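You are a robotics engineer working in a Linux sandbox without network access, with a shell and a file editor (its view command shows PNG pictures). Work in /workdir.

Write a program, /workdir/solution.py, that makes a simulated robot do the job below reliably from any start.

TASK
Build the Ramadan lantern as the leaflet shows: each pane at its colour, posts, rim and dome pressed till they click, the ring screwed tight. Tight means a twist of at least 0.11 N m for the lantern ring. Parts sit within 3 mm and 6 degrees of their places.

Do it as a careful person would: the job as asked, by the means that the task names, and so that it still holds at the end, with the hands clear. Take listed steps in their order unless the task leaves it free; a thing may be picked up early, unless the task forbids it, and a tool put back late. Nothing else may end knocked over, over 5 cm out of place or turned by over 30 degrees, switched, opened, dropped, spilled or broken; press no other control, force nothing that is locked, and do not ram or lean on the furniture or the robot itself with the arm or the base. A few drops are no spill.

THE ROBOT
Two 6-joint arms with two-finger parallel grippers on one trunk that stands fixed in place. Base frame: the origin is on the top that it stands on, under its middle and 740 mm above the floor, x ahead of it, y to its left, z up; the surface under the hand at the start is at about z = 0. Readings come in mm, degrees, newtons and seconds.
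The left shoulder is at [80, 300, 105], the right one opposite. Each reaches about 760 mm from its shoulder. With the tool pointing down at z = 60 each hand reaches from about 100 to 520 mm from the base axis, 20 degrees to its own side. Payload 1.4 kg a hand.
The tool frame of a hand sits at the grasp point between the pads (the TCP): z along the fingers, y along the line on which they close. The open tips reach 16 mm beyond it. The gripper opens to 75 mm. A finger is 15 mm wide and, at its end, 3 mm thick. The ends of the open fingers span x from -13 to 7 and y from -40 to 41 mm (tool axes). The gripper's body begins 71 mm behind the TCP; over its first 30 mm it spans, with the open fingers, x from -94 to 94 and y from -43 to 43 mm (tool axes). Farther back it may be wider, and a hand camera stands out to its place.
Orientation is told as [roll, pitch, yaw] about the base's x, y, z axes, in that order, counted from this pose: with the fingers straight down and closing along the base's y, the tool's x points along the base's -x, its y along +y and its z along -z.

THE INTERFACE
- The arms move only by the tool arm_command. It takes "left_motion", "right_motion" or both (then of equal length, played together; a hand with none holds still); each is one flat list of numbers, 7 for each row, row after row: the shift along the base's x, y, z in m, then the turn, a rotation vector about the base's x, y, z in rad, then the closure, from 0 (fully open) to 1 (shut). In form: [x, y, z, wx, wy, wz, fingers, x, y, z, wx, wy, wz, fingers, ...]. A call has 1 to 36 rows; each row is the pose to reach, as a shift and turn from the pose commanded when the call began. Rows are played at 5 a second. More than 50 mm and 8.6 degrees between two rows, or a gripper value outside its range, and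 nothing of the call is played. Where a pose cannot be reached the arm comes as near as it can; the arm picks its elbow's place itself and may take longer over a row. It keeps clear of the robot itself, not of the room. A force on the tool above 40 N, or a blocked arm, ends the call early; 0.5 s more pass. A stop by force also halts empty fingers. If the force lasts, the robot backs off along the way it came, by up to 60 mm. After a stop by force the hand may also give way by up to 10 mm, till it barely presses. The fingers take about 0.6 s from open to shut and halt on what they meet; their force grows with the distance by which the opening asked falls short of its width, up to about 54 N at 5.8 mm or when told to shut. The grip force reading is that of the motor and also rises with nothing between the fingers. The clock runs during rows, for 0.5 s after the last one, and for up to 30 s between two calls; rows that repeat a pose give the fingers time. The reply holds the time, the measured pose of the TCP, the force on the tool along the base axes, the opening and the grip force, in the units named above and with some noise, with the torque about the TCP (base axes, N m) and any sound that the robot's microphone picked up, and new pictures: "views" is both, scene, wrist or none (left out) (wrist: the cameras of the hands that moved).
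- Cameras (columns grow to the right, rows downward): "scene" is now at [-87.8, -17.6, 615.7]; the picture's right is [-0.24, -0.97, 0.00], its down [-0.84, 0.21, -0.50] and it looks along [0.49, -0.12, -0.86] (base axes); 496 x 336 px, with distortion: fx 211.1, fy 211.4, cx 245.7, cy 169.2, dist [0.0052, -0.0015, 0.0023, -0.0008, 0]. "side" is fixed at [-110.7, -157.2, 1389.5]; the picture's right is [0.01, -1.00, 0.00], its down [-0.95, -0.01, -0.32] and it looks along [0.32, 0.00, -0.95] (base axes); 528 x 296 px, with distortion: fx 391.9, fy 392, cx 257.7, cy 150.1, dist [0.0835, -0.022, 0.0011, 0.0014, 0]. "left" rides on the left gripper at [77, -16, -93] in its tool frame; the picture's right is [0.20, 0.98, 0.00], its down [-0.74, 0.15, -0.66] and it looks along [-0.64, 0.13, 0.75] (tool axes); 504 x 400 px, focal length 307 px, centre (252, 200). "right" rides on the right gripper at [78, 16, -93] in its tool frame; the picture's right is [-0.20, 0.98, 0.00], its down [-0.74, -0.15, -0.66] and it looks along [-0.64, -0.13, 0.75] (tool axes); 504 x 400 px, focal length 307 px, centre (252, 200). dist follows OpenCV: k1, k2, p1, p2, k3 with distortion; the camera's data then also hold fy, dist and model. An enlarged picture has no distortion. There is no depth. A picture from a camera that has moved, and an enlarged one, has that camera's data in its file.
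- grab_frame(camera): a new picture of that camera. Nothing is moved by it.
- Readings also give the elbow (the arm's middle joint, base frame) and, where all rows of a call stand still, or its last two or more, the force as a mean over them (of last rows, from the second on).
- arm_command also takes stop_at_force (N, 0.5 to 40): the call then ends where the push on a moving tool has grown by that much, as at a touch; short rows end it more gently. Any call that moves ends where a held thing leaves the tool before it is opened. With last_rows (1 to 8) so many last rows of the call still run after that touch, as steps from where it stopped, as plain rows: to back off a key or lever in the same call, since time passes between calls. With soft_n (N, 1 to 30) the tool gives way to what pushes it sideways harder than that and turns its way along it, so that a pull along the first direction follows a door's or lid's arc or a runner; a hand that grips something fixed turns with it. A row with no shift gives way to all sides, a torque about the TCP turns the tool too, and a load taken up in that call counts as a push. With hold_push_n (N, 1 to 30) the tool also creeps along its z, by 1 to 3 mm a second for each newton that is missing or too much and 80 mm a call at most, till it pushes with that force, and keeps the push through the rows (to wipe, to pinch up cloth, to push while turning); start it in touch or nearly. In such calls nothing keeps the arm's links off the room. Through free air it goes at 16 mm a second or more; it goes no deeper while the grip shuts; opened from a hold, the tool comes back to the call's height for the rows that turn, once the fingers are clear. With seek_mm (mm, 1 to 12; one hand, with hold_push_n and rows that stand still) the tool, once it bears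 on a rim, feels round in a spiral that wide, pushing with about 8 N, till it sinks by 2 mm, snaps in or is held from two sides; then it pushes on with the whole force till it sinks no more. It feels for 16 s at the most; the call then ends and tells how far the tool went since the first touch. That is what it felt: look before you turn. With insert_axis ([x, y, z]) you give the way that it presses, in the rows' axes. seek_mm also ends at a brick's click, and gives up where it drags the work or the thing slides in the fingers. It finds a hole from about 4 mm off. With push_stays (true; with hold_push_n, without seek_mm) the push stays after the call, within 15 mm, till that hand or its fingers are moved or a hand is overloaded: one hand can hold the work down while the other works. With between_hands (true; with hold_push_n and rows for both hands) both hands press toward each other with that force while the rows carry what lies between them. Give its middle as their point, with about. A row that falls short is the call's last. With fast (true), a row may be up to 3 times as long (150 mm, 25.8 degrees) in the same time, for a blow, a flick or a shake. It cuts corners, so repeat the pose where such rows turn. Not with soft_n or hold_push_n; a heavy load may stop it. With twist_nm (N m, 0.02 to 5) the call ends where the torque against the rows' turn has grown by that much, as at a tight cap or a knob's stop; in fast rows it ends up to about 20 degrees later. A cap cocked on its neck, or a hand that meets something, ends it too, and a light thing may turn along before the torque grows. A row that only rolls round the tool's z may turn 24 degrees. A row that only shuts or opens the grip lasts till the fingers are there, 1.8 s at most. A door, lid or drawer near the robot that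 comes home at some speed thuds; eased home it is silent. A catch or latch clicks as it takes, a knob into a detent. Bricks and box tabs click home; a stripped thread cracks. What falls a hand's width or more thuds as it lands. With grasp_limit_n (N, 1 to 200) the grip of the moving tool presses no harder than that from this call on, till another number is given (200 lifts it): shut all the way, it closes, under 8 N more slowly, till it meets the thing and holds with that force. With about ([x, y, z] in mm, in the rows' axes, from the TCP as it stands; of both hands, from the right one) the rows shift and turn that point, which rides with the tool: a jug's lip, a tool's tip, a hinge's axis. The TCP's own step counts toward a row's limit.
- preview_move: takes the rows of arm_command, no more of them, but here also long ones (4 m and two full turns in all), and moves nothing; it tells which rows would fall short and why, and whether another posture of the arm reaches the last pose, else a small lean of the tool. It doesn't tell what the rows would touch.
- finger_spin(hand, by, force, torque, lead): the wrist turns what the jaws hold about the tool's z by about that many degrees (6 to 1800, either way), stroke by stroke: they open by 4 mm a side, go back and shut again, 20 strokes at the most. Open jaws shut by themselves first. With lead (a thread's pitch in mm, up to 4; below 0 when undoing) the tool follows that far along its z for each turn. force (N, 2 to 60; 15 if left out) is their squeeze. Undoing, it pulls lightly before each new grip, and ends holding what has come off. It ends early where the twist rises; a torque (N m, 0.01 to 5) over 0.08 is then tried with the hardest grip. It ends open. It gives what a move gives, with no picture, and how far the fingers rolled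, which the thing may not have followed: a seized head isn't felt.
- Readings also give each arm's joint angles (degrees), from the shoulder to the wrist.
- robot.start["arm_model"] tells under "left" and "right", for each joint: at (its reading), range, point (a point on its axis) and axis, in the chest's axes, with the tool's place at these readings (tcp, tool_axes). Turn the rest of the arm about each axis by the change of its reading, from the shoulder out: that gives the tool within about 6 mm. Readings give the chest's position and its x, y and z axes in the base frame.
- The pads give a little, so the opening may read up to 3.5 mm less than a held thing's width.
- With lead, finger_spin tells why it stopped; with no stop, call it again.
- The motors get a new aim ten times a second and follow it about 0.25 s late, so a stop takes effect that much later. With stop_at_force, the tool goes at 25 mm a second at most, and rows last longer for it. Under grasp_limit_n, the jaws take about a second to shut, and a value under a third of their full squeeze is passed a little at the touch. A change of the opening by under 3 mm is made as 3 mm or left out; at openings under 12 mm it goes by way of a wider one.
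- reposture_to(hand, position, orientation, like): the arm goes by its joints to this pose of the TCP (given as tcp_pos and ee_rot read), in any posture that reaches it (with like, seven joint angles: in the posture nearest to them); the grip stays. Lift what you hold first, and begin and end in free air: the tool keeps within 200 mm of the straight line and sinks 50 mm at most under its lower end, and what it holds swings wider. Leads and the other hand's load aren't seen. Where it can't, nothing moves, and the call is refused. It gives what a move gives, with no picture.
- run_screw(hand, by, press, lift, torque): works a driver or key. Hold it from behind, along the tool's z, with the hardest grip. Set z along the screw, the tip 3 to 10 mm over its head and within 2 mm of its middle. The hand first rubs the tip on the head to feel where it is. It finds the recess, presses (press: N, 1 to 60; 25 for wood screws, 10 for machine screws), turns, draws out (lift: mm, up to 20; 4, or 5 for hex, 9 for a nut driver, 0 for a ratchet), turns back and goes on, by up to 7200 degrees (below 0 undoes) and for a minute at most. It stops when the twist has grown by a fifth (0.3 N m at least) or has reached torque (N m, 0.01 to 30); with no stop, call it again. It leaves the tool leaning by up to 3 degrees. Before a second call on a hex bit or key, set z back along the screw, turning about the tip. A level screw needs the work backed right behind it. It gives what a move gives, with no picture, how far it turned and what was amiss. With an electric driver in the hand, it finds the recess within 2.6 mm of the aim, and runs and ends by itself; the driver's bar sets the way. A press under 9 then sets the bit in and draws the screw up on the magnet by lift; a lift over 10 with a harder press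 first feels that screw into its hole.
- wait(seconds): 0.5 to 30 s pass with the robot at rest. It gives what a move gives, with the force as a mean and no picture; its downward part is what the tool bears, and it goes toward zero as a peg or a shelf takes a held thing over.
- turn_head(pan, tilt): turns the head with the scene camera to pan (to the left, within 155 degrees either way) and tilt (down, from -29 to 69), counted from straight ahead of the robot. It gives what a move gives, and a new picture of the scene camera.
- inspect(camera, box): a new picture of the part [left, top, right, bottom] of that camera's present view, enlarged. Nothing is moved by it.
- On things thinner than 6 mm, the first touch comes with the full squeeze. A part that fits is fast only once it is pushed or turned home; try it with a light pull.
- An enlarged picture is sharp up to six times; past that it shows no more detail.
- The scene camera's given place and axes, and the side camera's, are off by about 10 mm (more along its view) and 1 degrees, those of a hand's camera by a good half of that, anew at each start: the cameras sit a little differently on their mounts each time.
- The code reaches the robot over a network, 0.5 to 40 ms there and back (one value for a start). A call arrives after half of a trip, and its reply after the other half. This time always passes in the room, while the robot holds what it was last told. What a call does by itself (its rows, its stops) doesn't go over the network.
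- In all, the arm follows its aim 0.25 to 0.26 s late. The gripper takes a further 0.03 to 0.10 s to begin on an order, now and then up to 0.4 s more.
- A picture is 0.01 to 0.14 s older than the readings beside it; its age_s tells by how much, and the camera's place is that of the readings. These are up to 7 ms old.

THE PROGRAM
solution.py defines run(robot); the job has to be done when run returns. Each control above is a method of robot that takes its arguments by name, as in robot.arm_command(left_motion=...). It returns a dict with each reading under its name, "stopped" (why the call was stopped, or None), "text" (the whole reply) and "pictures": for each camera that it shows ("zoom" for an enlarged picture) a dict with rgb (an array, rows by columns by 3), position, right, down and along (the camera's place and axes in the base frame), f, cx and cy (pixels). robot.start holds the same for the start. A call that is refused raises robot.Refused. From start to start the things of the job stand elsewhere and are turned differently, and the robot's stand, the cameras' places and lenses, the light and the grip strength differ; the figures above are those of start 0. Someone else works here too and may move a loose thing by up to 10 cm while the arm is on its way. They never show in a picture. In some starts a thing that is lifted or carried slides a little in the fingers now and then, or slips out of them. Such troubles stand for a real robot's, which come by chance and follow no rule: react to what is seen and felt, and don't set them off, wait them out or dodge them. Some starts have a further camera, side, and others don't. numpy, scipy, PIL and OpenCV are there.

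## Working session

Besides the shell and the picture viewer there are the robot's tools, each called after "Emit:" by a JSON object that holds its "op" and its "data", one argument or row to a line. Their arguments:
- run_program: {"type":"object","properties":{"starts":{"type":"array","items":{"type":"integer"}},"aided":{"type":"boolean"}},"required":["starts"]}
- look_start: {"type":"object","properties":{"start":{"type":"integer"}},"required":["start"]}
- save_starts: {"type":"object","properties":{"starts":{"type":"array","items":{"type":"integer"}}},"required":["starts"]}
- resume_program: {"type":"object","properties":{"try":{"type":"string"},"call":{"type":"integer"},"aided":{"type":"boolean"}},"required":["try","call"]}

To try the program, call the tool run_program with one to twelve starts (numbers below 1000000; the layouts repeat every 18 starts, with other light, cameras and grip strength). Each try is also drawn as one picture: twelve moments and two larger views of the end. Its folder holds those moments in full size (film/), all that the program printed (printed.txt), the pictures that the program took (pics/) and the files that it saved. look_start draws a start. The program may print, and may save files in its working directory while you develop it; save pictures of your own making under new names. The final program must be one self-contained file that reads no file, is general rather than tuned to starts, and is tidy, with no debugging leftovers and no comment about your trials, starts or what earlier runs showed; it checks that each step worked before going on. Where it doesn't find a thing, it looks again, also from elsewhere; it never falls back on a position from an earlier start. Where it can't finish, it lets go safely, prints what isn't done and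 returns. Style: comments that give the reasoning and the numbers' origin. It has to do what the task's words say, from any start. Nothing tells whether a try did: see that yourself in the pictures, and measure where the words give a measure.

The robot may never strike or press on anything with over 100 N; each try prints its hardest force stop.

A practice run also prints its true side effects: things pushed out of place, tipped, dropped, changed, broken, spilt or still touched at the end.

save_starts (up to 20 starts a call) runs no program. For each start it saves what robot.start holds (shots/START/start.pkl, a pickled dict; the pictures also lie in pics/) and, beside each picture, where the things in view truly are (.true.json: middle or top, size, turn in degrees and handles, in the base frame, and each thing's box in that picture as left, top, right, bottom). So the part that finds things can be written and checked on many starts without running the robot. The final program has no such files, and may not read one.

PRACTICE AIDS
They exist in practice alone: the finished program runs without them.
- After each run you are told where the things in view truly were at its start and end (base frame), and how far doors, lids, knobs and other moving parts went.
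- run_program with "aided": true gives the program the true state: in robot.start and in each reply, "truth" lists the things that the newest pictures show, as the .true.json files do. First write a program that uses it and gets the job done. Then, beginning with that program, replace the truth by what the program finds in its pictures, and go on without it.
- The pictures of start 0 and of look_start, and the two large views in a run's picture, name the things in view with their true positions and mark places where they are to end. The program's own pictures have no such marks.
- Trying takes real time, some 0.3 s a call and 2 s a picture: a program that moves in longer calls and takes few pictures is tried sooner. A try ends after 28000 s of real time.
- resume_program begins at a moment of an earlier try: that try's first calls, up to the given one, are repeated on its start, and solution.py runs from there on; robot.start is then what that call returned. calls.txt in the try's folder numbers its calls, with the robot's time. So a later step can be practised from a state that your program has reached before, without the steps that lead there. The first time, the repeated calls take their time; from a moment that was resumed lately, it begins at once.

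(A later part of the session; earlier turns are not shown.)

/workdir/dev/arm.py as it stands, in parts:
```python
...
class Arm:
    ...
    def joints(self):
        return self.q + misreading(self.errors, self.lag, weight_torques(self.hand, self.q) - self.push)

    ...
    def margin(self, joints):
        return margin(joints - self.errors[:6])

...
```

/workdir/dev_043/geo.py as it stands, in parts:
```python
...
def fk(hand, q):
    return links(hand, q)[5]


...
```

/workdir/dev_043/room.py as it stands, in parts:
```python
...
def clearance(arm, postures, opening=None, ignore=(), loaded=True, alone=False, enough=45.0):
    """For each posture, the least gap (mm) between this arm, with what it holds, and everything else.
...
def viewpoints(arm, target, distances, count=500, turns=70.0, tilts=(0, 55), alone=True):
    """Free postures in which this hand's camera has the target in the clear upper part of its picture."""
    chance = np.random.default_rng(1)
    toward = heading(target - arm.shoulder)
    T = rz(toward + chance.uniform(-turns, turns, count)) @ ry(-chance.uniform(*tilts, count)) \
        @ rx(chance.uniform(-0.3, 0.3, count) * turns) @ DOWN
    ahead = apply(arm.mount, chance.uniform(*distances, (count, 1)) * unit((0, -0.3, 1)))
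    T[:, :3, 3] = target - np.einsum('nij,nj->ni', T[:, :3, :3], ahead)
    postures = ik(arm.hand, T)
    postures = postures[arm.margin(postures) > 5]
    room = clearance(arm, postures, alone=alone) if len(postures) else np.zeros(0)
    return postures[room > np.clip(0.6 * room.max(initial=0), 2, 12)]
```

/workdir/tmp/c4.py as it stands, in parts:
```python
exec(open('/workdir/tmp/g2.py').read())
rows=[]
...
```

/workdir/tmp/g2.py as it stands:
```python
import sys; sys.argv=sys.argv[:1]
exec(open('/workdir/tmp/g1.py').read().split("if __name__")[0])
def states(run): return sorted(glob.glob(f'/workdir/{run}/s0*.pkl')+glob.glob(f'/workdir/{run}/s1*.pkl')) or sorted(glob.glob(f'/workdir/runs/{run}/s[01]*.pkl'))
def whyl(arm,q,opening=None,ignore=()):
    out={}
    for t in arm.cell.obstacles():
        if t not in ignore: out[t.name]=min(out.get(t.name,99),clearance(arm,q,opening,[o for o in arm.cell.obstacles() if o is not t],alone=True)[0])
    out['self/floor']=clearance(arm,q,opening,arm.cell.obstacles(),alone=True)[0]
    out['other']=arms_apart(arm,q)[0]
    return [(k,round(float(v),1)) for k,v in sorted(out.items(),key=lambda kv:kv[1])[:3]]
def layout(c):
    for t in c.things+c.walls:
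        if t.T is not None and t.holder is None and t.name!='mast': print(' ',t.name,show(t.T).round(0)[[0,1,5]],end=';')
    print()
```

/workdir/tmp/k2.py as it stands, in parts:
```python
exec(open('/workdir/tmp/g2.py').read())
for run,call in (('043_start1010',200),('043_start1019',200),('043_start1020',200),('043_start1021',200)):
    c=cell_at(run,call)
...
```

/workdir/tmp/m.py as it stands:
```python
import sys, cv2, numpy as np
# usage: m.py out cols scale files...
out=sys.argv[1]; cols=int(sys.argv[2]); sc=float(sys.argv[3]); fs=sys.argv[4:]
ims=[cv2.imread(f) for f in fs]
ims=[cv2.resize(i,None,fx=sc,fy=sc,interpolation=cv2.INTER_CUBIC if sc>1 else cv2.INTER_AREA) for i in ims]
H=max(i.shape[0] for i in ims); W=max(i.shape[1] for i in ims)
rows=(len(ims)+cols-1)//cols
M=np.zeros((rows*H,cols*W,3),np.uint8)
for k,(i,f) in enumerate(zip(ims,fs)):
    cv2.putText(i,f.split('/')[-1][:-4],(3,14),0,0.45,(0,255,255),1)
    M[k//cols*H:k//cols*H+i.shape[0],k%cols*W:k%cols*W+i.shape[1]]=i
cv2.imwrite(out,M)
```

```bash
cd /workdir && cat > tmp/c6.py <<'E'
exec(open('/workdir/tmp/g2.py').read())
rows=[]
for f in sorted(glob.glob('/workdir/runs/0[34]*/joints.txt')):
    J=np.loadtxt(f,ndmin=2); bad={int(l.split()[0][1:]) for l in open(f.replace('joints','log')) if 'meet the robot' in l and 'TEXT' in l}
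    for h,sl in (('left',slice(1,7)),('right',slice(7,13))):
        new=np.r_[True,np.abs(np.diff(J[:,sl],axis=0)).max(1)>6]
        for k in np.flatnonzero(new&(J[:,sl][:,2]>140)&(J[:,sl][:,1]<-30)):
            q=J[k,sl]; rows.append((round(q[2]-q[1]),f.split('/')[-2],int(J[k,0]),h,q.round(),'tcp',fk(h,q)[:3,3].round(),int(J[k,0]) in bad))
for r in sorted(rows,key=lambda r:-r[0])[:22]: print(*r)
for run,c in (('043_start1010',159),('043_start1019',157),('043_start1020',146),('043_start1021',151),('041_start66',103)):
    J=np.loadtxt(f'/workdir/runs/{run}/joints.txt'); k=np.searchsorted(J[:,0],c); print(run,J[k-1,1:13].round(),J[k,1:13].round())
E
python3 tmp/c6.py; grep -h "meet the robot" runs/0[0-3]*/log.txt runs/0[0-3]*/printed.txt| cut -c1-200
```

```text
207 043_start1020 146 right [ 85. -49. 158.  18. -21.  -1.] tcp [138. -76.  85.] True
205 041_start66 103 right [ 85. -48. 157.  19. -21.  -2.] tcp [137. -77.  84.] True
205 043_start1010 159 right [ 84. -48. 157.  17. -21.   0.] tcp [143. -75.  85.] True
204 042_start82 800 right [ 64. -50. 154. -14.   3.  -1.] tcp [187. -16. 225.] False
201 041_start66 848 right [ 60. -46. 155. -22.  15.   3.] tcp [187.  -5. 235.] False
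200 041_start64 1033 right [ 61. -50. 150.  -7.   6.   1.] tcp [191. -24. 232.] False
200 043_start1020 920 right [ 62. -46. 153. -18.  12.   2.] tcp [183.  -5. 233.] False
199 043_start1020 836 right [ 62. -47. 152. -15.  13.   3.] tcp [176.  -4. 236.] False
199 043_start1020 878 right [ 62. -46. 152. -16.  12.   3.] tcp [179.  -3. 236.] False
198 041_start66 849 right [ 82. -44. 154. -24. -28.   4.] tcp [183.  -4. 235.] False
197 041_start56 858 right [ 60. -45. 152. -18.  16.   2.] tcp [183.  -1. 234.] False
197 043_start1010 828 right [ 56. -46. 151. -15.  20.   2.] tcp [188.  -8. 233.] False
196 043_start1010 829 right [ 78. -45. 151. -15. -22.   2.] tcp [187.  -9. 233.] False
195 042_start82 801 right [ 86. -43. 152. -18. -39.  -2.] tcp [184. -13. 224.] False
195 043_start1020 921 right [ 83. -43. 152. -20. -30.   3.] tcp [180.  -3. 233.] False
194 041_start56 859 right [ 82. -42. 151. -19. -26.   1.] tcp [179.   2. 232.] False
194 041_start64 1034 right [ 83. -45. 149.  -9. -35.  -2.] tcp [188. -21. 229.] False
194 042_start87 775 right [-23. -41. 154.  43. -27. -44.] tcp [ 191. -408.   36.] False
194 043_start1008 804 right [ 56. -39. 155. -29.  16.  -0.] tcp [211.   4. 231.] False
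194 043_start1017 162 right [ 78. -37. 157.   8. -20.  -0.] tcp [167. -59.  67.] False
193 041_start62 816 right [ 56. -40. 153. -26.  15.  -0.] tcp [209.   4. 230.] False
193 042_start82 799 right [ 43. -41. 152. -21.  45.  -1.] tcp [192. -17. 227.] False
043_start1010 [-28. -18. 143.  36. -53. -54. 136. -26. 133.  76. -50. -99.] [-28. -18. 143.  36. -53. -54.  84. -48. 157.  17. -21.   0.]
043_start1019 [  1. -23.  62.  80.  -1.  -0. 134. -26. 133.  78. -50. -92.] [  1. -23.  62.  80.  -1.  -0.  84. -38. 153.  18. -24. -13.]
043_start1020 [ -38.  -37.  156.   16.  -40.  -25.  137.  -26.  133.   76.  -50. -100.] [-38. -37. 156.  16. -40. -25.  85. -49. 158.  18. -21.  -1.]
043_start1021 [-139.  -31.  134.   79.   50.  107.    0.  -23.   61.   80.   -1.   -0.] [-113.  -23.  141.   60.   23.   54.    0.  -23.   61.   80.   -1.   -0.]
041_start66 [ -1. -22.  62.  80.   1.   1. 135. -28. 133.  77. -50. -98.] [ -1. -22.  62.  80.   1.   1.  85. -48. 157.  19. -21.  -2.]
c80   TEXT None ["right hand out of reach, approached as far as the arm can: row 1 (row 1: the arm would meet the robot's body; short by 22.0 mm and 5.0 degrees)"] ['stopped', 'text', 'time', 'truth',
c81   TEXT None ["right hand out of reach, approached as far as the arm can: row 1 (row 1: the arm would meet the robot's body; short by 25.0 mm and 5.0 degrees)"] ['stopped', 'text', 'time', 'truth',
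c82   TEXT None ["right hand out of reach, approached as far as the arm can: row 1 (row 1: the arm would meet the robot's body; short by 30.0 mm and 6.0 degrees)"] ['stopped', 'text', 'time', 'truth',
c84   TEXT None ["right hand out of reach, approached as far as the arm can: row 1 (row 1: the arm would meet the robot's body; short by 30.0 mm and 6.0 degrees)"] ['stopped', 'text', 'time', 'truth',
c85   TEXT None ["right hand out of reach, approached as far as the arm can: row 1 (row 1: the arm would meet the robot's body; short by 26.0 mm and 6.0 degrees)"] ['stopped', 'text', 'time', 'truth',
c122   TEXT ["right hand out of reach, approached as far as the arm can: row 23 (row 23: the arm would meet the robot's body; short by 9.0 mm and 2.0 degrees)"] 
c733   TEXT ["left hand out of reach, approached as far as the arm can: row 3 (row 3: the arm would meet the robot's body; short by 15.0 mm and 3.0 degrees)", 'stops so far: 1'] 
   >> right hand out of reach, approached as far as the arm can: row 2 (row 2: the arm would meet the robot's body; short by 8.0 mm and 2.0 degrees)
   >> right hand out of reach, approached as far as the arm can: row 1 (row 1: the arm would meet the robot's body; short by 2.0 mm and 6.0 degrees)
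   >> right hand out of reach, approached as far as the arm can: row 1 (row 1: the arm would meet the robot's body; short by 3.0 mm and 6.0 degrees)
   >> right hand out of reach, approached as far as the arm can: row 1 (row 1: the arm would meet the robot's body; short by 2.0 mm and 6.0 degrees)
   >> right hand out of reach, approached as far as the arm can: row 1 (row 1: the arm would meet the robot's body; short by 4.0 mm and 6.0 degrees)
   >> right hand out of reach, approached as far as the arm can: row 1 (row 1: the arm would meet the robot's body; short by 2.0 mm and 6.0 degrees)
   >> right hand out of reach, approached as far as the arm can: row 1 (row 1: the arm would meet the robot's body; short by 3.0 mm and 6.0 degrees)
   >> right hand out of reach, approached as far as the arm can: row 1 (row 1: the arm would meet the robot's body; short by 3.0 mm and 6.0 degrees)
   >> right hand out of reach, approached as far as the arm can: row 1 (row 1: the arm would meet the robot's body; short by 3.0 mm and 6.0 degrees)
   >> right hand out of reach, approached as far as the arm can: row 1 (row 1: the arm would meet the robot's body; short by 3.0 mm and 6.0 degrees)
   >> right hand out of reach, approached as far as the arm can: row 1 (row 1: the arm would meet the robot's body; short by 3.0 mm and 6.0 degrees)
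   >> right hand out of reach, approached as far as the arm can: row 1 (row 1: the arm would meet the robot's body; short by 2.0 mm and 6.0 degrees)
   >> right hand out of reach, approached as far as the arm can: row 1 (row 1: the arm would meet the robot's body; short by 2.0 mm and 6.0 degrees)
```

```bash
cd /workdir && python3 - <<'E'
import sys; sys.path.insert(0,'tmp'); from sub import sub
sub('room.py','''    postures = postures[arm.margin(postures) > 5]
    room = clearance(arm, postures, alone=alone)''','''    # Swung round by over 105 degrees, the arm folds up between its shoulder and the mast, where the robot cuts moves short.
    postures = postures[(arm.margin(postures) > 5) & (np.abs(postures[:, 0]) < 105)]
    room = clearance(arm, postures, alone=alone)''')
E
./b.sh && cat tmp/many.sh && time tmp/many.sh "17 4 2 9" 5 2>&1 | tail -20
```

```text
#!/bin/bash
# many.sh "layouts" seed opts...
export OMP_NUM_THREADS=1 OPENBLAS_NUM_THREADS=1; cp /workdir/solution.py /workdir/tmp/sol_$$.py; export SOL=/workdir/tmp/sol_$$.py
L=$1; S=$2; shift 2
echo $L | tr ' ' '\n' | xargs -P 2 -I{} sh -c "timeout 900 python3 /workdir/dev/sim.py {} $S $* > /workdir/tmp/o_{}_$S.txt 2>&1"
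for l in $L; do echo "== $l"; uniq -c /workdir/tmp/o_${l}_$S.txt | tail -n 12 | cut -c5-200; done; rm $SOL
Still running in the background as job /tmp/bash_jobs.1000/7a991faaa9ce (pid 16471).
```

```bash
cat /tmp/bash_jobs.1000/7a991faaa9ce/stdout | tail -30; cd /workdir
```

```text
#!/bin/bash
# many.sh "layouts" seed opts...
export OMP_NUM_THREADS=1 OPENBLAS_NUM_THREADS=1; cp /workdir/solution.py /workdir/tmp/sol_$$.py; export SOL=/workdir/tmp/sol_$$.py
L=$1; S=$2; shift 2
echo $L | tr ' ' '\n' | xargs -P 2 -I{} sh -c "timeout 900 python3 /workdir/dev/sim.py {} $S $* > /workdir/tmp/o_{}_$S.txt 2>&1"
for l in $L; do echo "== $l"; uniq -c /workdir/tmp/o_${l}_$S.txt | tail -n 12 | cut -c5-200; done; rm $SOL
== 17
  1    SIM 541 HIT right post -1.5 ball 20 
  1    SIM 750 HIT left rim -1.8 ball 19 
  1 BUILT
  1 real 307 sim 1174 calls 882 arm 102 pics 37
  1 RESULT 17 5 in base: 17 snapped 8 twist 0.23
== 4
  1    SIM 703 HIT left rim -1.7 ball 19 
  1 BUILT
  1 real 305 sim 1097 calls 853 arm 100 pics 35
  1 RESULT 4 5 in base: 17 snapped 8 twist 0.25
== 2
  1 BUILT
  1 real 293 sim 1123 calls 868 arm 98 pics 36
  1 RESULT 2 5 in base: 17 snapped 8 twist 0.23
== 9
  1    SIM 775 HIT left rim -1.8 ball 19 
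  1 BUILT
  1 real 314 sim 1233 calls 945 arm 110 pics 37
  1 RESULT 9 5 in base: 17 snapped 8 twist 0.24
```

Emit:
{"op": "run_program", "data": {
  "starts": [1010,1013,1014,1019,1012,1015,1016,1018,1024,1025,1026,1029]
}}

```text
start 1010: the program ran to its end; ended at 1518 s after 968 calls; force stops 0; side effects: none; picture: runs/044_start1010/film.png
truly, at the start (base frame, mm): lantern base middle [262.0, -160.0, 19.0], turned 87.0 degrees; lantern candle middle [375.0, 224.0, 29.0], turned 178.0 degrees; red pane middle [477.0, 298.0, 56.0], turned -3.0 degrees; green pane middle [473.0, 218.0, 56.0], turned -3.0 degrees; blue pane middle [469.0, 138.0, 56.0], turned -3.0 degrees; red pane middle [475.0, 258.0, 56.0], turned -3.0 degrees; green pane middle [471.0, 178.0, 56.0], turned -3.0 degrees; blue pane middle [467.0, 98.0, 56.0], turned -3.0 degrees; lantern crown middle [373.0, -533.0, 6.0], turned 126.0 degrees; lantern post middle [453.0, 40.0, 54.0], turned -90.0 degrees; lantern post middle [453.0, 0.0, 54.0], turned -90.0 degrees; lantern post middle [453.0, -40.0, 54.0], turned -90.0 degrees; lantern post middle [453.0, -80.0, 54.0], turned -90.0 degrees; lantern post middle [453.0, -120.0, 54.0], turned -90.0 degrees; lantern post middle [453.0, -160.0, 54.0], turned -90.0 degrees; lantern rim middle [278.0, 38.0, 8.0], turned -92.0 degrees
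truly, at the end (base frame, mm): lantern base middle [187.0, 6.0, 19.0], turned 113.0 degrees; lantern candle middle [186.0, 5.0, 45.0], turned -169.0 degrees; red pane middle [142.0, -13.0, 67.0], turned -67.0 degrees; green pane middle [192.0, 54.0, 67.0], turned -7.0 degrees; blue pane middle [148.0, 35.0, 67.0], turned -127.0 degrees; red pane middle [231.0, 25.0, 67.0], turned -67.0 degrees; green pane middle [180.0, -42.0, 67.0], turned -7.0 degrees; blue pane middle [225.0, -24.0, 67.0], turned -128.0 degrees; lantern crown middle [186.0, 5.0, 211.0], turned -149.0 degrees; lantern post middle [165.0, 57.0, 79.0], turned -117.0 degrees; lantern post middle [220.0, 50.0, 79.0], turned -81.0 degrees; lantern post middle [131.0, 12.0, 79.0], turned -47.0 degrees; lantern post middle [242.0, -1.0, 79.0], turned -37.0 degrees; lantern post middle [153.0, -39.0, 79.0], turned -66.0 degrees; lantern post middle [208.0, -46.0, 79.0], turned -95.0 degrees; lantern rim middle [187.0, 6.0, 129.0], turned -128.0 degrees
BUILT
real 3899 sim 1518 calls 968 arm 3206 pics 443

start 1013: the program ran to its end; ended at 1573 s after 1050 calls; force stops 0; side effects: none; picture: runs/044_start1013/film.png
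truly, at the start (base frame, mm): lantern base middle [271.0, -156.0, 19.0], turned -176.0 degrees; lantern candle middle [120.0, -113.0, 29.0], turned 83.0 degrees; red pane middle [454.0, 340.0, 56.0], turned 1.0 degrees; green pane middle [455.0, 260.0, 56.0], turned 1.0 degrees; blue pane middle [457.0, 180.0, 56.0], turned 1.0 degrees; red pane middle [454.0, 300.0, 56.0], turned 1.0 degrees; green pane middle [456.0, 220.0, 56.0], turned 1.0 degrees; blue pane middle [457.0, 140.0, 56.0], turned 1.0 degrees; lantern crown middle [268.0, -445.0, 6.0], turned -149.0 degrees; lantern post middle [453.0, 40.0, 54.0], turned -90.0 degrees; lantern post middle [453.0, 0.0, 54.0], turned -90.0 degrees; lantern post middle [453.0, -40.0, 54.0], turned -90.0 degrees; lantern post middle [453.0, -80.0, 54.0], turned -90.0 degrees; lantern post middle [453.0, -120.0, 54.0], turned -90.0 degrees; lantern post middle [453.0, -160.0, 54.0], turned -90.0 degrees; lantern rim middle [329.0, 20.0, 8.0], turned -88.0 degrees
truly, at the end (base frame, mm): lantern base middle [218.0, 29.0, 19.0], turned -176.0 degrees; lantern candle middle [218.0, 29.0, 45.0], turned 71.0 degrees; red pane middle [215.0, 77.0, 67.0], turned 4.0 degrees; green pane middle [262.0, 7.0, 67.0], turned -116.0 degrees; blue pane middle [259.0, 56.0, 67.0], turned -56.0 degrees; red pane middle [222.0, -19.0, 67.0], turned 4.0 degrees; green pane middle [175.0, 50.0, 67.0], turned -117.0 degrees; blue pane middle [178.0, 2.0, 67.0], turned -56.0 degrees; lantern crown middle [218.0, 29.0, 209.0], turned -47.0 degrees; lantern post middle [187.0, 76.0, 79.0], turned -123.0 degrees; lantern post middle [243.0, 79.0, 79.0], turned -56.0 degrees; lantern post middle [163.0, 25.0, 79.0], turned -44.0 degrees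; lantern post middle [274.0, 33.0, 79.0], turned -15.0 degrees; lantern post middle [194.0, -21.0, 79.0], turned -61.0 degrees; lantern post middle [250.0, -17.0, 79.0], turned -56.0 degrees; lantern rim middle [218.0, 29.0, 128.0], turned -116.0 degrees
BUILT
real 3969 sim 1573 calls 1050 arm 3246 pics 459

start 1014: the program ran to its end; ended at 1587 s after 992 calls; force stops 0; side effects: none; picture: runs/044_start1014/film.png
truly, at the start (base frame, mm): lantern base middle [268.0, -181.0, 19.0], turned -163.0 degrees; lantern candle middle [365.0, 203.0, 29.0], turned 119.0 degrees; red pane middle [455.0, 297.0, 56.0], turned 3.0 degrees; green pane middle [459.0, 217.0, 56.0], turned 3.0 degrees; blue pane middle [464.0, 137.0, 56.0], turned 3.0 degrees; red pane middle [457.0, 257.0, 56.0], turned 3.0 degrees; green pane middle [462.0, 177.0, 56.0], turned 3.0 degrees; blue pane middle [466.0, 97.0, 56.0], turned 3.0 degrees; lantern crown middle [366.0, -334.0, 6.0], turned 116.0 degrees; lantern post middle [455.0, 40.0, 54.0], turned -89.0 degrees; lantern post middle [456.0, 0.0, 54.0], turned -89.0 degrees; lantern post middle [457.0, -40.0, 54.0], turned -89.0 degrees; lantern post middle [458.0, -80.0, 54.0], turned -89.0 degrees; lantern post middle [459.0, -120.0, 54.0], turned -89.0 degrees; lantern post middle [459.0, -160.0, 54.0], turned -89.0 degrees; lantern rim middle [233.0, 86.0, 8.0], turned -70.0 degrees
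truly, at the end (base frame, mm): lantern base middle [187.0, 10.0, 19.0], turned 173.0 degrees; lantern candle middle [187.0, 10.0, 45.0], turned 132.0 degrees; red pane middle [181.0, -38.0, 67.0], turned -7.0 degrees; green pane middle [226.0, -19.0, 67.0], turned -127.0 degrees; blue pane middle [143.0, -9.0, 67.0], turned -67.0 degrees; red pane middle [194.0, 61.0, 67.0], turned -7.0 degrees; green pane middle [149.0, 40.0, 67.0], turned -127.0 degrees; blue pane middle [232.0, 29.0, 67.0], turned -67.0 degrees; lantern crown middle [187.0, 10.0, 209.0], turned 163.0 degrees; lantern post middle [166.0, 62.0, 79.0], turned -113.0 degrees; lantern post middle [132.0, 17.0, 79.0], turned -130.0 degrees; lantern post middle [153.0, -34.0, 79.0], turned -52.0 degrees; lantern rim middle [187.0, 10.0, 128.0], turned -67.0 degrees; lantern dome middle [187.0, 10.0, 176.0], turned 52.0 degrees; lantern ring middle [187.0, 10.0, 242.0], turned 166.0 degrees; lantern leaflet middle [484.0, -405.0, 147.0], turned -90.0 degrees
rim: the rim is not where it was
BUILT
real 4060 sim 1587 calls 992 arm 3336 pics 455

start 1019: the program ran to its end; ended at 1635 s after 1033 calls; force stops 0; side effects: none; picture: runs/044_start1019/film.png
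truly, at the start (base frame, mm): lantern base middle [290.0, -122.0, 19.0], turned -9.0 degrees; lantern candle middle [357.0, 276.0, 29.0], turned -131.0 degrees; red pane middle [449.0, 298.0, 56.0], turned 2.0 degrees; green pane middle [451.0, 218.0, 56.0], turned 2.0 degrees; blue pane middle [453.0, 138.0, 56.0], turned 2.0 degrees; red pane middle [450.0, 258.0, 56.0], turned 2.0 degrees; green pane middle [452.0, 178.0, 56.0], turned 2.0 degrees; blue pane middle [455.0, 98.0, 56.0], turned 2.0 degrees; lantern crown middle [332.0, -314.0, 6.0], turned 132.0 degrees; lantern post middle [453.0, 40.0, 54.0], turned -90.0 degrees; lantern post middle [453.0, 0.0, 54.0], turned -90.0 degrees; lantern post middle [453.0, -40.0, 54.0], turned -90.0 degrees; lantern post middle [453.0, -80.0, 54.0], turned -90.0 degrees; lantern post middle [453.0, -120.0, 54.0], turned -90.0 degrees; lantern post middle [453.0, -160.0, 54.0], turned -90.0 degrees; lantern rim middle [266.0, 87.0, 8.0], turned -120.0 degrees
truly, at the end (base frame, mm): lantern base middle [234.0, 13.0, 19.0], turned -3.0 degrees; lantern candle middle [233.0, 13.0, 45.0], turned -107.0 degrees; red pane middle [236.0, 59.0, 67.0], turned -3.0 degrees; green pane middle [195.0, 38.0, 67.0], turned -123.0 degrees; blue pane middle [193.0, -8.0, 67.0], turned -63.0 degrees; red pane middle [231.0, -35.0, 67.0], turned -3.0 degrees; green pane middle [275.0, -13.0, 67.0], turned -122.0 degrees; blue pane middle [277.0, 36.0, 67.0], turned -63.0 degrees; lantern crown middle [233.0, 13.0, 208.0], turned -164.0 degrees; lantern post middle [208.0, 63.0, 79.0], turned -110.0 degrees; lantern post middle [178.0, 16.0, 79.0], turned -138.0 degrees; lantern post middle [203.0, -34.0, 79.0], turned -64.0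 degrees; lantern rim middle [234.0, 13.0, 128.0], turned -123.0 degrees; lantern dome middle [234.0, 13.0, 175.0], turned 116.0 degrees; lantern ring middle [234.0, 13.0, 241.0], turned 158.0 degrees; lantern leaflet middle [484.0, -405.0, 147.0], turned -90.0 degrees
rim: the rim is not where it was
BUILT
real 4174 sim 1635 calls 1033 arm 3441 pics 463

start 1012: the program ran to its end; ended at 1090 s after 761 calls; force stops 0; side effects: none; picture: runs/044_start1012/film.png
truly, at the start (base frame, mm): lantern base middle [313.0, -123.0, 19.0], turned 115.0 degrees; lantern candle middle [408.0, 395.0, 29.0], turned -99.0 degrees; red pane middle [474.0, 304.0, 56.0], turned 2.0 degrees; green pane middle [477.0, 224.0, 56.0], turned 2.0 degrees; blue pane middle [480.0, 145.0, 56.0], turned 2.0 degrees; red pane middle [476.0, 264.0, 56.0], turned 2.0 degrees; green pane middle [478.0, 185.0, 56.0], turned 2.0 degrees; blue pane middle [481.0, 105.0, 56.0], turned 2.0 degrees; lantern crown middle [336.0, -607.0, 6.0], turned -35.0 degrees; lantern post middle [453.0, 40.0, 54.0], turned -90.0 degrees; lantern post middle [453.0, 0.0, 54.0], turned -90.0 degrees; lantern post middle [453.0, -40.0, 54.0], turned -90.0 degrees; lantern post middle [453.0, -80.0, 54.0], turned -90.0 degrees; lantern post middle [453.0, -120.0, 54.0], turned -90.0 degrees; lantern post middle [453.0, -160.0, 54.0], turned -90.0 degrees; lantern rim middle [219.0, 78.0, 8.0], turned 111.0 degrees
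truly, at the end (base frame, mm): lantern base middle [230.0, 11.0, 19.0], turned 120.0 degrees; lantern candle middle [231.0, 11.0, 45.0], turned -160.0 degrees; red pane middle [189.0, -14.0, 67.0], turned -60.0 degrees; green pane middle [231.0, -38.0, 67.0], turned 0.0 degrees; blue pane middle [272.0, -14.0, 67.0], turned -120.0 degrees; red pane middle [274.0, 36.0, 67.0], turned -60.0 degrees; green pane middle [230.0, 59.0, 67.0], turned 0.0 degrees; blue pane middle [187.0, 36.0, 67.0], turned -120.0 degrees; lantern crown middle [336.0, -607.0, 6.0], turned -35.0 degrees; lantern post middle [447.0, 53.0, 54.0], turned -91.0 degrees; lantern post middle [297.0, 210.0, 5.0], turned -112.0 degrees; lantern post middle [174.0, 11.0, 79.0], turned -133.0 degrees; lantern post middle [286.0, 11.0, 79.0], turned -32.0 degrees; lantern post middle [202.0, -38.0, 79.0], turned -56.0 degrees; lantern post middle [258.0, -38.0, 79.0], turned -104.0 degrees; lantern rim middle [200.0, -525.0, 8.0], turned -2.0 degrees
rim: the right arm fell short: stopped in row 4 (right hand): the held thing left the tool; the commanded pose is now the measured one
post: the left arm fell short: stopped in row 9 (left hand): the held thing left the tool; the commanded pose is now the measured one
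post: the left arm cannot follow a straight line there
post: the fingers missed the post
post: the fingers missed the post
post: the fingers missed the post
GAVE UP no success with the post in 5 tries
real 2257 sim 1090 calls 761 arm 1670 pics 376

start 1015: the program ran to its end; ended at 1469 s after 930 calls; force stops 0; side effects: none; picture: runs/044_start1015/film.png
truly, at the start (base frame, mm): lantern base middle [240.0, -121.0, 19.0], turned -20.0 degrees; lantern candle middle [514.0, 118.0, 29.0], turned -102.0 degrees; red pane middle [448.0, 348.0, 56.0], turned 0.0 degrees; green pane middle [448.0, 268.0, 56.0], turned 0.0 degrees; blue pane middle [448.0, 188.0, 56.0], turned 0.0 degrees; red pane middle [448.0, 308.0, 56.0], turned 0.0 degrees; green pane middle [448.0, 228.0, 56.0], turned 0.0 degrees; blue pane middle [448.0, 148.0, 56.0], turned 0.0 degrees; lantern crown middle [359.0, -493.0, 6.0], turned 47.0 degrees; lantern post middle [453.0, 40.0, 54.0], turned -90.0 degrees; lantern post middle [453.0, 0.0, 54.0], turned -90.0 degrees; lantern post middle [453.0, -40.0, 54.0], turned -90.0 degrees; lantern post middle [453.0, -80.0, 54.0], turned -90.0 degrees; lantern post middle [453.0, -120.0, 54.0], turned -90.0 degrees; lantern post middle [453.0, -160.0, 54.0], turned -90.0 degrees; lantern rim middle [326.0, 75.0, 8.0], turned -81.0 degrees
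truly, at the end (base frame, mm): lantern base middle [190.0, -13.0, 19.0], turned -9.0 degrees; lantern candle middle [190.0, -13.0, 45.0], turned -39.0 degrees; red pane middle [183.0, -59.0, 67.0], turned -9.0 degrees; green pane middle [228.0, -44.0, 67.0], turned -129.0 degrees; blue pane middle [145.0, -31.0, 67.0], turned -68.0 degrees; red pane middle [198.0, 34.0, 67.0], turned -9.0 degrees; green pane middle [153.0, 17.0, 67.0], turned -129.0 degrees; blue pane middle [236.0, 4.0, 67.0], turned -69.0 degrees; lantern crown middle [190.0, -14.0, 208.0], turned 131.0 degrees; lantern post middle [170.0, 39.0, 79.0], turned -114.0 degrees; lantern post middle [135.0, -5.0, 79.0], turned -161.0 degrees; lantern post middle [226.0, 30.0, 79.0], turned -78.0 degrees; lantern post middle [155.0, -57.0, 79.0], turned -52.0 degrees; lantern post middle [246.0, -22.0, 79.0], turned -22.0 degrees; lantern rim middle [190.0, -13.0, 128.0], turned -129.0 degrees; lantern dome middle [190.0, -13.0, 175.0], turned -129.0 degrees
BUILT
real 3722 sim 1469 calls 930 arm 3048 pics 416

start 1016: the program ran to its end; ended at 274 s after 168 calls; force stops 0; side effects: none; picture: runs/044_start1016/film.png
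truly, at the start (base frame, mm): lantern base middle [333.0, -105.0, 19.0], turned -90.0 degrees; lantern candle middle [404.0, 435.0, 29.0], turned 116.0 degrees; red pane middle [453.0, 343.0, 56.0], turned 0.0 degrees; green pane middle [453.0, 263.0, 56.0], turned 0.0 degrees; blue pane middle [453.0, 183.0, 56.0], turned 0.0 degrees; red pane middle [453.0, 303.0, 56.0], turned 0.0 degrees; green pane middle [453.0, 223.0, 56.0], turned 0.0 degrees; blue pane middle [453.0, 143.0, 56.0], turned 0.0 degrees; lantern crown middle [308.0, -540.0, 6.0], turned -146.0 degrees; lantern post middle [453.0, 90.0, 54.0], turned -90.0 degrees; lantern post middle [453.0, 50.0, 54.0], turned -90.0 degrees; lantern post middle [453.0, 10.0, 54.0], turned -90.0 degrees; lantern post middle [453.0, -30.0, 54.0], turned -90.0 degrees; lantern post middle [453.0, -70.0, 54.0], turned -90.0 degrees; lantern post middle [453.0, -110.0, 54.0], turned -90.0 degrees; lantern rim middle [299.0, 162.0, 8.0], turned -133.0 degrees
truly, at the end (base frame, mm): lantern base middle [333.0, -105.0, 19.0], turned -90.0 degrees; lantern candle middle [404.0, 435.0, 29.0], turned 116.0 degrees; red pane middle [453.0, 343.0, 56.0], turned 0.0 degrees; green pane middle [453.0, 263.0, 56.0], turned 0.0 degrees; blue pane middle [453.0, 183.0, 56.0], turned 0.0 degrees; red pane middle [453.0, 303.0, 56.0], turned 0.0 degrees; green pane middle [453.0, 223.0, 56.0], turned 0.0 degrees; blue pane middle [453.0, 143.0, 56.0], turned 0.0 degrees; lantern crown middle [308.0, -540.0, 6.0], turned -146.0 degrees; lantern post middle [453.0, 90.0, 54.0], turned -90.0 degrees; lantern post middle [453.0, 50.0, 54.0], turned -90.0 degrees; lantern post middle [453.0, 10.0, 54.0], turned -90.0 degrees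; lantern post middle [453.0, -30.0, 54.0], turned -90.0 degrees; lantern post middle [453.0, -70.0, 54.0], turned -90.0 degrees; lantern post middle [453.0, -110.0, 54.0], turned -90.0 degrees; lantern rim middle [299.0, 162.0, 8.0], turned -133.0 degrees
base: the base is nowhere to be seen
base: the base is nowhere to be seen
base: the base is nowhere to be seen
base: the base is nowhere to be seen
base: the base is nowhere to be seen
GAVE UP no success with the base in 5 tries
real 667 sim 274 calls 168 arm 348 pics 179

start 1018: the program ran to its end; ended at 1590 s after 986 calls; force stops 0; side effects: none; picture: runs/044_start1018/film.png
truly, at the start (base frame, mm): lantern base middle [247.0, -101.0, 19.0], turned 174.0 degrees; lantern candle middle [515.0, 198.0, 29.0], turned 5.0 degrees; red pane middle [434.0, 369.0, 56.0], turned 5.0 degrees; green pane middle [442.0, 290.0, 56.0], turned 5.0 degrees; blue pane middle [450.0, 210.0, 56.0], turned 5.0 degrees; red pane middle [438.0, 330.0, 56.0], turned 5.0 degrees; green pane middle [446.0, 250.0, 56.0], turned 5.0 degrees; blue pane middle [453.0, 170.0, 56.0], turned 5.0 degrees; lantern crown middle [324.0, -412.0, 6.0], turned -75.0 degrees; lantern post middle [451.0, 91.0, 54.0], turned -91.0 degrees; lantern post middle [450.0, 51.0, 54.0], turned -91.0 degrees; lantern post middle [449.0, 11.0, 54.0], turned -91.0 degrees; lantern post middle [448.0, -29.0, 54.0], turned -91.0 degrees; lantern post middle [447.0, -69.0, 54.0], turned -91.0 degrees; lantern post middle [446.0, -109.0, 54.0], turned -91.0 degrees; lantern rim middle [279.0, 132.0, 8.0], turned 151.0 degrees
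truly, at the end (base frame, mm): lantern base middle [199.0, -10.0, 19.0], turned 172.0 degrees; lantern candle middle [199.0, -9.0, 45.0], turned 96.0 degrees; red pane middle [206.0, 38.0, 67.0], turned -7.0 degrees; green pane middle [238.0, -39.0, 67.0], turned -128.0 degrees; blue pane middle [244.0, 8.0, 67.0], turned -68.0 degrees; red pane middle [193.0, -58.0, 67.0], turned -8.0 degrees; green pane middle [161.0, 20.0, 67.0], turned -128.0 degrees; blue pane middle [154.0, -28.0, 67.0], turned -67.0 degrees; lantern crown middle [199.0, -10.0, 208.0], turned -10.0 degrees; lantern post middle [178.0, 42.0, 79.0], turned -144.0 degrees; lantern post middle [234.0, 35.0, 79.0], turned -118.0 degrees; lantern post middle [144.0, -2.0, 79.0], turned -173.0 degrees; lantern post middle [255.0, -17.0, 79.0], turned -49.0 degrees; lantern post middle [165.0, -54.0, 79.0], turned -83.0 degrees; lantern post middle [221.0, -61.0, 79.0], turned -112.0 degrees; lantern rim middle [199.0, -10.0, 128.0], turned 112.0 degrees
BUILT
real 4033 sim 1590 calls 986 arm 3302 pics 448

start 1024: the program ran to its end; ended at 1708 s after 1059 calls; force stops 0; side effects: none; picture: runs/044_start1024/film.png
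truly, at the start (base frame, mm): lantern base middle [330.0, -135.0, 19.0], turned -90.0 degrees; lantern candle middle [284.0, 222.0, 29.0], turned 12.0 degrees; red pane middle [459.0, 322.0, 56.0], turned -2.0 degrees; green pane middle [456.0, 242.0, 56.0], turned -2.0 degrees; blue pane middle [453.0, 162.0, 56.0], turned -2.0 degrees; red pane middle [458.0, 282.0, 56.0], turned -2.0 degrees; green pane middle [455.0, 202.0, 56.0], turned -2.0 degrees; blue pane middle [451.0, 122.0, 56.0], turned -2.0 degrees; lantern crown middle [286.0, -419.0, 6.0], turned -9.0 degrees; lantern post middle [451.0, 41.0, 54.0], turned -91.0 degrees; lantern post middle [450.0, 1.0, 54.0], turned -91.0 degrees; lantern post middle [449.0, -39.0, 54.0], turned -91.0 degrees; lantern post middle [449.0, -79.0, 54.0], turned -91.0 degrees; lantern post middle [448.0, -119.0, 54.0], turned -91.0 degrees; lantern post middle [448.0, -159.0, 54.0], turned -91.0 degrees; lantern rim middle [257.0, 70.0, 8.0], turned 175.0 degrees
truly, at the end (base frame, mm): lantern base middle [201.0, 24.0, 19.0], turned -62.0 degrees; lantern candle middle [202.0, 24.0, 45.0], turned -38.0 degrees; red pane middle [244.0, 47.0, 67.0], turned -62.0 degrees; green pane middle [203.0, 73.0, 67.0], turned -3.0 degrees; blue pane middle [243.0, -1.0, 67.0], turned -122.0 degrees; red pane middle [159.0, 2.0, 67.0], turned -62.0 degrees; green pane middle [199.0, -24.0, 67.0], turned -2.0 degrees; blue pane middle [161.0, 50.0, 67.0], turned -122.0 degrees; lantern crown middle [202.0, 25.0, 208.0], turned 76.0 degrees; lantern post middle [175.0, 74.0, 79.0], turned -140.0 degrees; lantern post middle [145.0, 27.0, 79.0], turned -63.0 degrees; lantern post middle [231.0, 72.0, 79.0], turned -77.0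 degrees; lantern post middle [172.0, -23.0, 79.0], turned -71.0 degrees; lantern post middle [257.0, 22.0, 79.0], turned -30.0 degrees; lantern post middle [228.0, -25.0, 79.0], turned -107.0 degrees; lantern rim middle [201.0, 24.0, 128.0], turned 177.0 degrees
base: the base is not where it was
BUILT
real 4205 sim 1708 calls 1059 arm 3439 pics 481

start 1025: the program ran to its end; ended at 1551 s after 967 calls; force stops 0; side effects: none; picture: runs/044_start1025/film.png
truly, at the start (base frame, mm): lantern base middle [315.0, -125.0, 19.0], turned -100.0 degrees; lantern candle middle [518.0, 267.0, 29.0], turned 108.0 degrees; red pane middle [446.0, 340.0, 56.0], turned 1.0 degrees; green pane middle [448.0, 260.0, 56.0], turned 1.0 degrees; blue pane middle [450.0, 180.0, 56.0], turned 1.0 degrees; red pane middle [447.0, 300.0, 56.0], turned 1.0 degrees; green pane middle [449.0, 220.0, 56.0], turned 1.0 degrees; blue pane middle [451.0, 140.0, 56.0], turned 1.0 degrees; lantern crown middle [352.0, -279.0, 6.0], turned -8.0 degrees; lantern post middle [453.0, 40.0, 54.0], turned -90.0 degrees; lantern post middle [453.0, 0.0, 54.0], turned -90.0 degrees; lantern post middle [453.0, -40.0, 54.0], turned -90.0 degrees; lantern post middle [453.0, -80.0, 54.0], turned -90.0 degrees; lantern post middle [453.0, -120.0, 54.0], turned -90.0 degrees; lantern post middle [453.0, -160.0, 54.0], turned -90.0 degrees; lantern rim middle [189.0, 49.0, 8.0], turned 7.0 degrees
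truly, at the end (base frame, mm): lantern base middle [235.0, 18.0, 19.0], turned -119.0 degrees; lantern candle middle [235.0, 18.0, 45.0], turned 41.0 degrees; red pane middle [275.0, -4.0, 67.0], turned -119.0 degrees; green pane middle [279.0, 45.0, 67.0], turned -59.0 degrees; blue pane middle [236.0, -28.0, 67.0], turned 1.0 degrees; red pane middle [193.0, 41.0, 67.0], turned -119.0 degrees; green pane middle [193.0, -7.0, 67.0], turned -58.0 degrees; blue pane middle [234.0, 69.0, 67.0], turned 1.0 degrees; lantern crown middle [235.0, 18.0, 208.0], turned 55.0 degrees; lantern post middle [206.0, 66.0, 79.0], turned -105.0 degrees; lantern post middle [262.0, 67.0, 79.0], turned -88.0 degrees; lantern post middle [179.0, 17.0, 79.0], turned -32.0 degrees; lantern post middle [291.0, 19.0, 79.0], turned -13.0 degrees; lantern post middle [208.0, -31.0, 79.0], turned -45.0 degrees; lantern post middle [264.0, -30.0, 79.0], turned -76.0 degrees; lantern rim middle [235.0, 18.0, 128.0], turned 2.0 degrees
BUILT
real 3951 sim 1551 calls 967 arm 3285 pics 420

start 1026: the program ran to its end; ended at 1526 s after 957 calls; force stops 0; side effects: none; picture: runs/044_start1026/film.png
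truly, at the start (base frame, mm): lantern base middle [305.0, -109.0, 19.0], turned -88.0 degrees; lantern candle middle [269.0, 176.0, 29.0], turned -149.0 degrees; red pane middle [491.0, 302.0, 56.0], turned -7.0 degrees; green pane middle [481.0, 223.0, 56.0], turned -7.0 degrees; blue pane middle [472.0, 143.0, 56.0], turned -7.0 degrees; red pane middle [486.0, 262.0, 56.0], turned -7.0 degrees; green pane middle [477.0, 183.0, 56.0], turned -7.0 degrees; blue pane middle [467.0, 104.0, 56.0], turned -7.0 degrees; lantern crown middle [304.0, -291.0, 6.0], turned 144.0 degrees; lantern post middle [453.0, 40.0, 54.0], turned -90.0 degrees; lantern post middle [453.0, 0.0, 54.0], turned -90.0 degrees; lantern post middle [453.0, -40.0, 54.0], turned -90.0 degrees; lantern post middle [453.0, -80.0, 54.0], turned -90.0 degrees; lantern post middle [453.0, -120.0, 54.0], turned -90.0 degrees; lantern post middle [453.0, -160.0, 54.0], turned -90.0 degrees; lantern rim middle [195.0, 69.0, 8.0], turned 10.0 degrees
truly, at the end (base frame, mm): lantern base middle [209.0, 21.0, 19.0], turned -64.0 degrees; lantern candle middle [209.0, 20.0, 45.0], turned 91.0 degrees; red pane middle [252.0, 42.0, 67.0], turned -64.0 degrees; green pane middle [205.0, -28.0, 67.0], turned -4.0 degrees; blue pane middle [249.0, -7.0, 67.0], turned -124.0 degrees; red pane middle [165.0, -1.0, 67.0], turned -63.0 degrees; green pane middle [212.0, 69.0, 67.0], turned -5.0 degrees; blue pane middle [168.0, 48.0, 67.0], turned -124.0 degrees; lantern crown middle [209.0, 21.0, 208.0], turned -161.0 degrees; lantern post middle [184.0, 71.0, 79.0], turned -107.0 degrees; lantern post middle [153.0, 24.0, 79.0], turned -35.0 degrees; lantern post middle [240.0, 67.0, 79.0], turned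 -74.0 degrees; lantern post middle [177.0, -26.0, 79.0], turned -64.0 degrees; lantern post middle [264.0, 17.0, 79.0], turned -34.0 degrees; lantern post middle [233.0, -30.0, 79.0], turned -75.0 degrees; lantern rim middle [209.0, 21.0, 128.0], turned -4.0 degrees
dome: the dome is not seen in its place
ring: the right arm fell short: stopped in row 9 (right hand): the held thing left the tool; the commanded pose is now the measured one
BUILT
real 3751 sim 1526 calls 957 arm 3074 pics 425

start 1029: the program ran to its end; ended at 1347 s after 865 calls; force stops 0; side effects: none; picture: runs/044_start1029/film.png
truly, at the start (base frame, mm): lantern base middle [257.0, 16.0, 19.0], turned 168.0 degrees; lantern candle middle [284.0, 441.0, 29.0], turned 124.0 degrees; red pane middle [471.0, 497.0, 56.0], turned -11.0 degrees; green pane middle [456.0, 419.0, 56.0], turned -11.0 degrees; blue pane middle [441.0, 340.0, 56.0], turned -11.0 degrees; red pane middle [464.0, 458.0, 56.0], turned -11.0 degrees; green pane middle [448.0, 379.0, 56.0], turned -11.0 degrees; blue pane middle [433.0, 301.0, 56.0], turned -11.0 degrees; lantern crown middle [352.0, -250.0, 6.0], turned -19.0 degrees; lantern post middle [453.0, 240.0, 54.0], turned -90.0 degrees; lantern post middle [453.0, 200.0, 54.0], turned -90.0 degrees; lantern post middle [453.0, 160.0, 54.0], turned -90.0 degrees; lantern post middle [453.0, 120.0, 54.0], turned -90.0 degrees; lantern post middle [453.0, 80.0, 54.0], turned -90.0 degrees; lantern post middle [453.0, 40.0, 54.0], turned -90.0 degrees; lantern rim middle [230.0, 259.0, 8.0], turned 95.0 degrees
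truly, at the end (base frame, mm): lantern base middle [234.0, 24.0, 19.0], turned 178.0 degrees; lantern candle middle [235.0, 24.0, 45.0], turned 26.0 degrees; red pane middle [236.0, 72.0, 67.0], turned -2.0 degrees; green pane middle [276.0, -2.0, 67.0], turned -121.0 degrees; blue pane middle [277.0, 47.0, 67.0], turned -62.0 degrees; red pane middle [233.0, -25.0, 67.0], turned -2.0 degrees; green pane middle [194.0, 49.0, 67.0], turned -122.0 degrees; blue pane middle [191.0, 1.0, 67.0], turned -62.0 degrees; lantern crown middle [234.0, 23.0, 208.0], turned 20.0 degrees; lantern post middle [208.0, 73.0, 79.0], turned -136.0 degrees; lantern post middle [179.0, 25.0, 79.0], turned -166.0 degrees; lantern post middle [264.0, 71.0, 79.0], turned -106.0 degrees; lantern post middle [205.0, -24.0, 79.0], turned -91.0 degrees; lantern post middle [290.0, 22.0, 79.0], turned -167.0 degrees; lantern post middle [261.0, -26.0, 79.0], turned -138.0 degrees; lantern rim middle [234.0, 24.0, 128.0], turned -3.0 degrees
BUILT
real 3656 sim 1347 calls 865 arm 3019 pics 419
```

```bash
cd /workdir; head -30 runs/044_start1016/log.txt | cut -c1-170; for f in runs/044*/log.txt; do grep -H "TEXT" $f | grep -v "torque grew\|held thing left" | sed "s/'heard: [a-z, ]*'//" | grep -v "TEXT \[\] *$" | cut -c6-240; done; cd runs/044_start1016; python3 ../../tmp/m.py /workdir/tmp/a.jpg 3 0.9 v001.jpg v002.jpg v003.jpg v004.jpg v005.jpg v006.jpg
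```

```text
c2 ===== survey_room base 0 3.90 
c15 see scene leaflet [457.7 -390.8 -0.7 -1.2 -1.7 -1.] [2.3 -2.1 -0.7 -1.1 -1.7 4.] 0.27 59 #1@15
c15 candidate leaflet 0.48 0.27 59 
c16 see scene leaflet [514.1 -517.6 -1.9 -0.5 -0.6 12.6] [2.3 3.7 -1.9 -0.5 -0.6 -1.4] 0.24 43 #2@16
c16 candidate leaflet 0.26 0.24 43 
c17 see scene leaflet [403.4 -224.8 -0.8 -0.1 -0.2 76.] [-2.2 0.8 -0.8 -0.1 -0.2 2.1] 0.37 47 #3@17
c17 candidate leaflet 0.24 0.37 47 
c17 wall 1.00 572.00 35.45 
c17 wall 91.00 464.00 59.37 
c17 wall -91.00 696.00 10.35 
c18 see scene base [340.8 157.8 -55.7 2 0.9 -133.2] [-24.1 11.5 -55.7 2.1 0.9 -0.5] 0.28 87 #4@18
c18 candidate base 0.14 0.28 87 
c19 see scene base [189.1 -190.2 -0.1 -0.3 0.5 -144.9] [3.6 -0.1 -0.1 -0.3 0.5 -3.6] 0.11 39 #5@19
c19 candidate base 0.14 0.11 39 
c20 see scene base [509.2 293.7 -0.2 0.1 0.1 -100.6] [-2 0.8 -0.2 0.1 0.1 2.7] 0.10 31 #6@20
c20 candidate base 0.13 0.10 31 
c20 route 11.00 400 3 3 
c22 route 11.00 100 2 3 
c25 see left base [318 156.9 -32.4 1.6 1.1 47.8] [5.4 -20.4 -32.4 1.6 1.2 4.4] 0.30 97 #7@25
c25 candidate base 0.15 0.30 97 
c26 see left base [479.6 -71.4 -2.7 0.3 0.3 -153.4] [0.1 -0.7 -2.7 0.3 0.3 1.1] 0.24 20 #8@26
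c26 candidate base 0.14 0.24 20 
c27 see left base [471.1 304.3 -3.1 0.2 -0.7 91.4] [0.5 4.9 -3.1 0.1 -0.7 -1.1] 0.20 60 #9@27
c27 candidate base 0.14 0.20 60 
c32 see right base [428 -60 0 0 0 152.7] [0 0 0 0 0 0.] 0.00 0 #10@32
c32 candidate base 0.14 0.00 0 
c38 TROUBLE base the base is nowhere to be seen locate:1424 < survey_room:2464 < guarded:2610 
c38 ===== survey_room base 1 58.60 
c49 see scene base [340.7 157.8 -55.5 2 0.8 -133.2] [-24 11.5 -55.5 2 0.8 -0.5] 0.28 87 #11@49
c49 candidate base 0.14 0.28 87 
```

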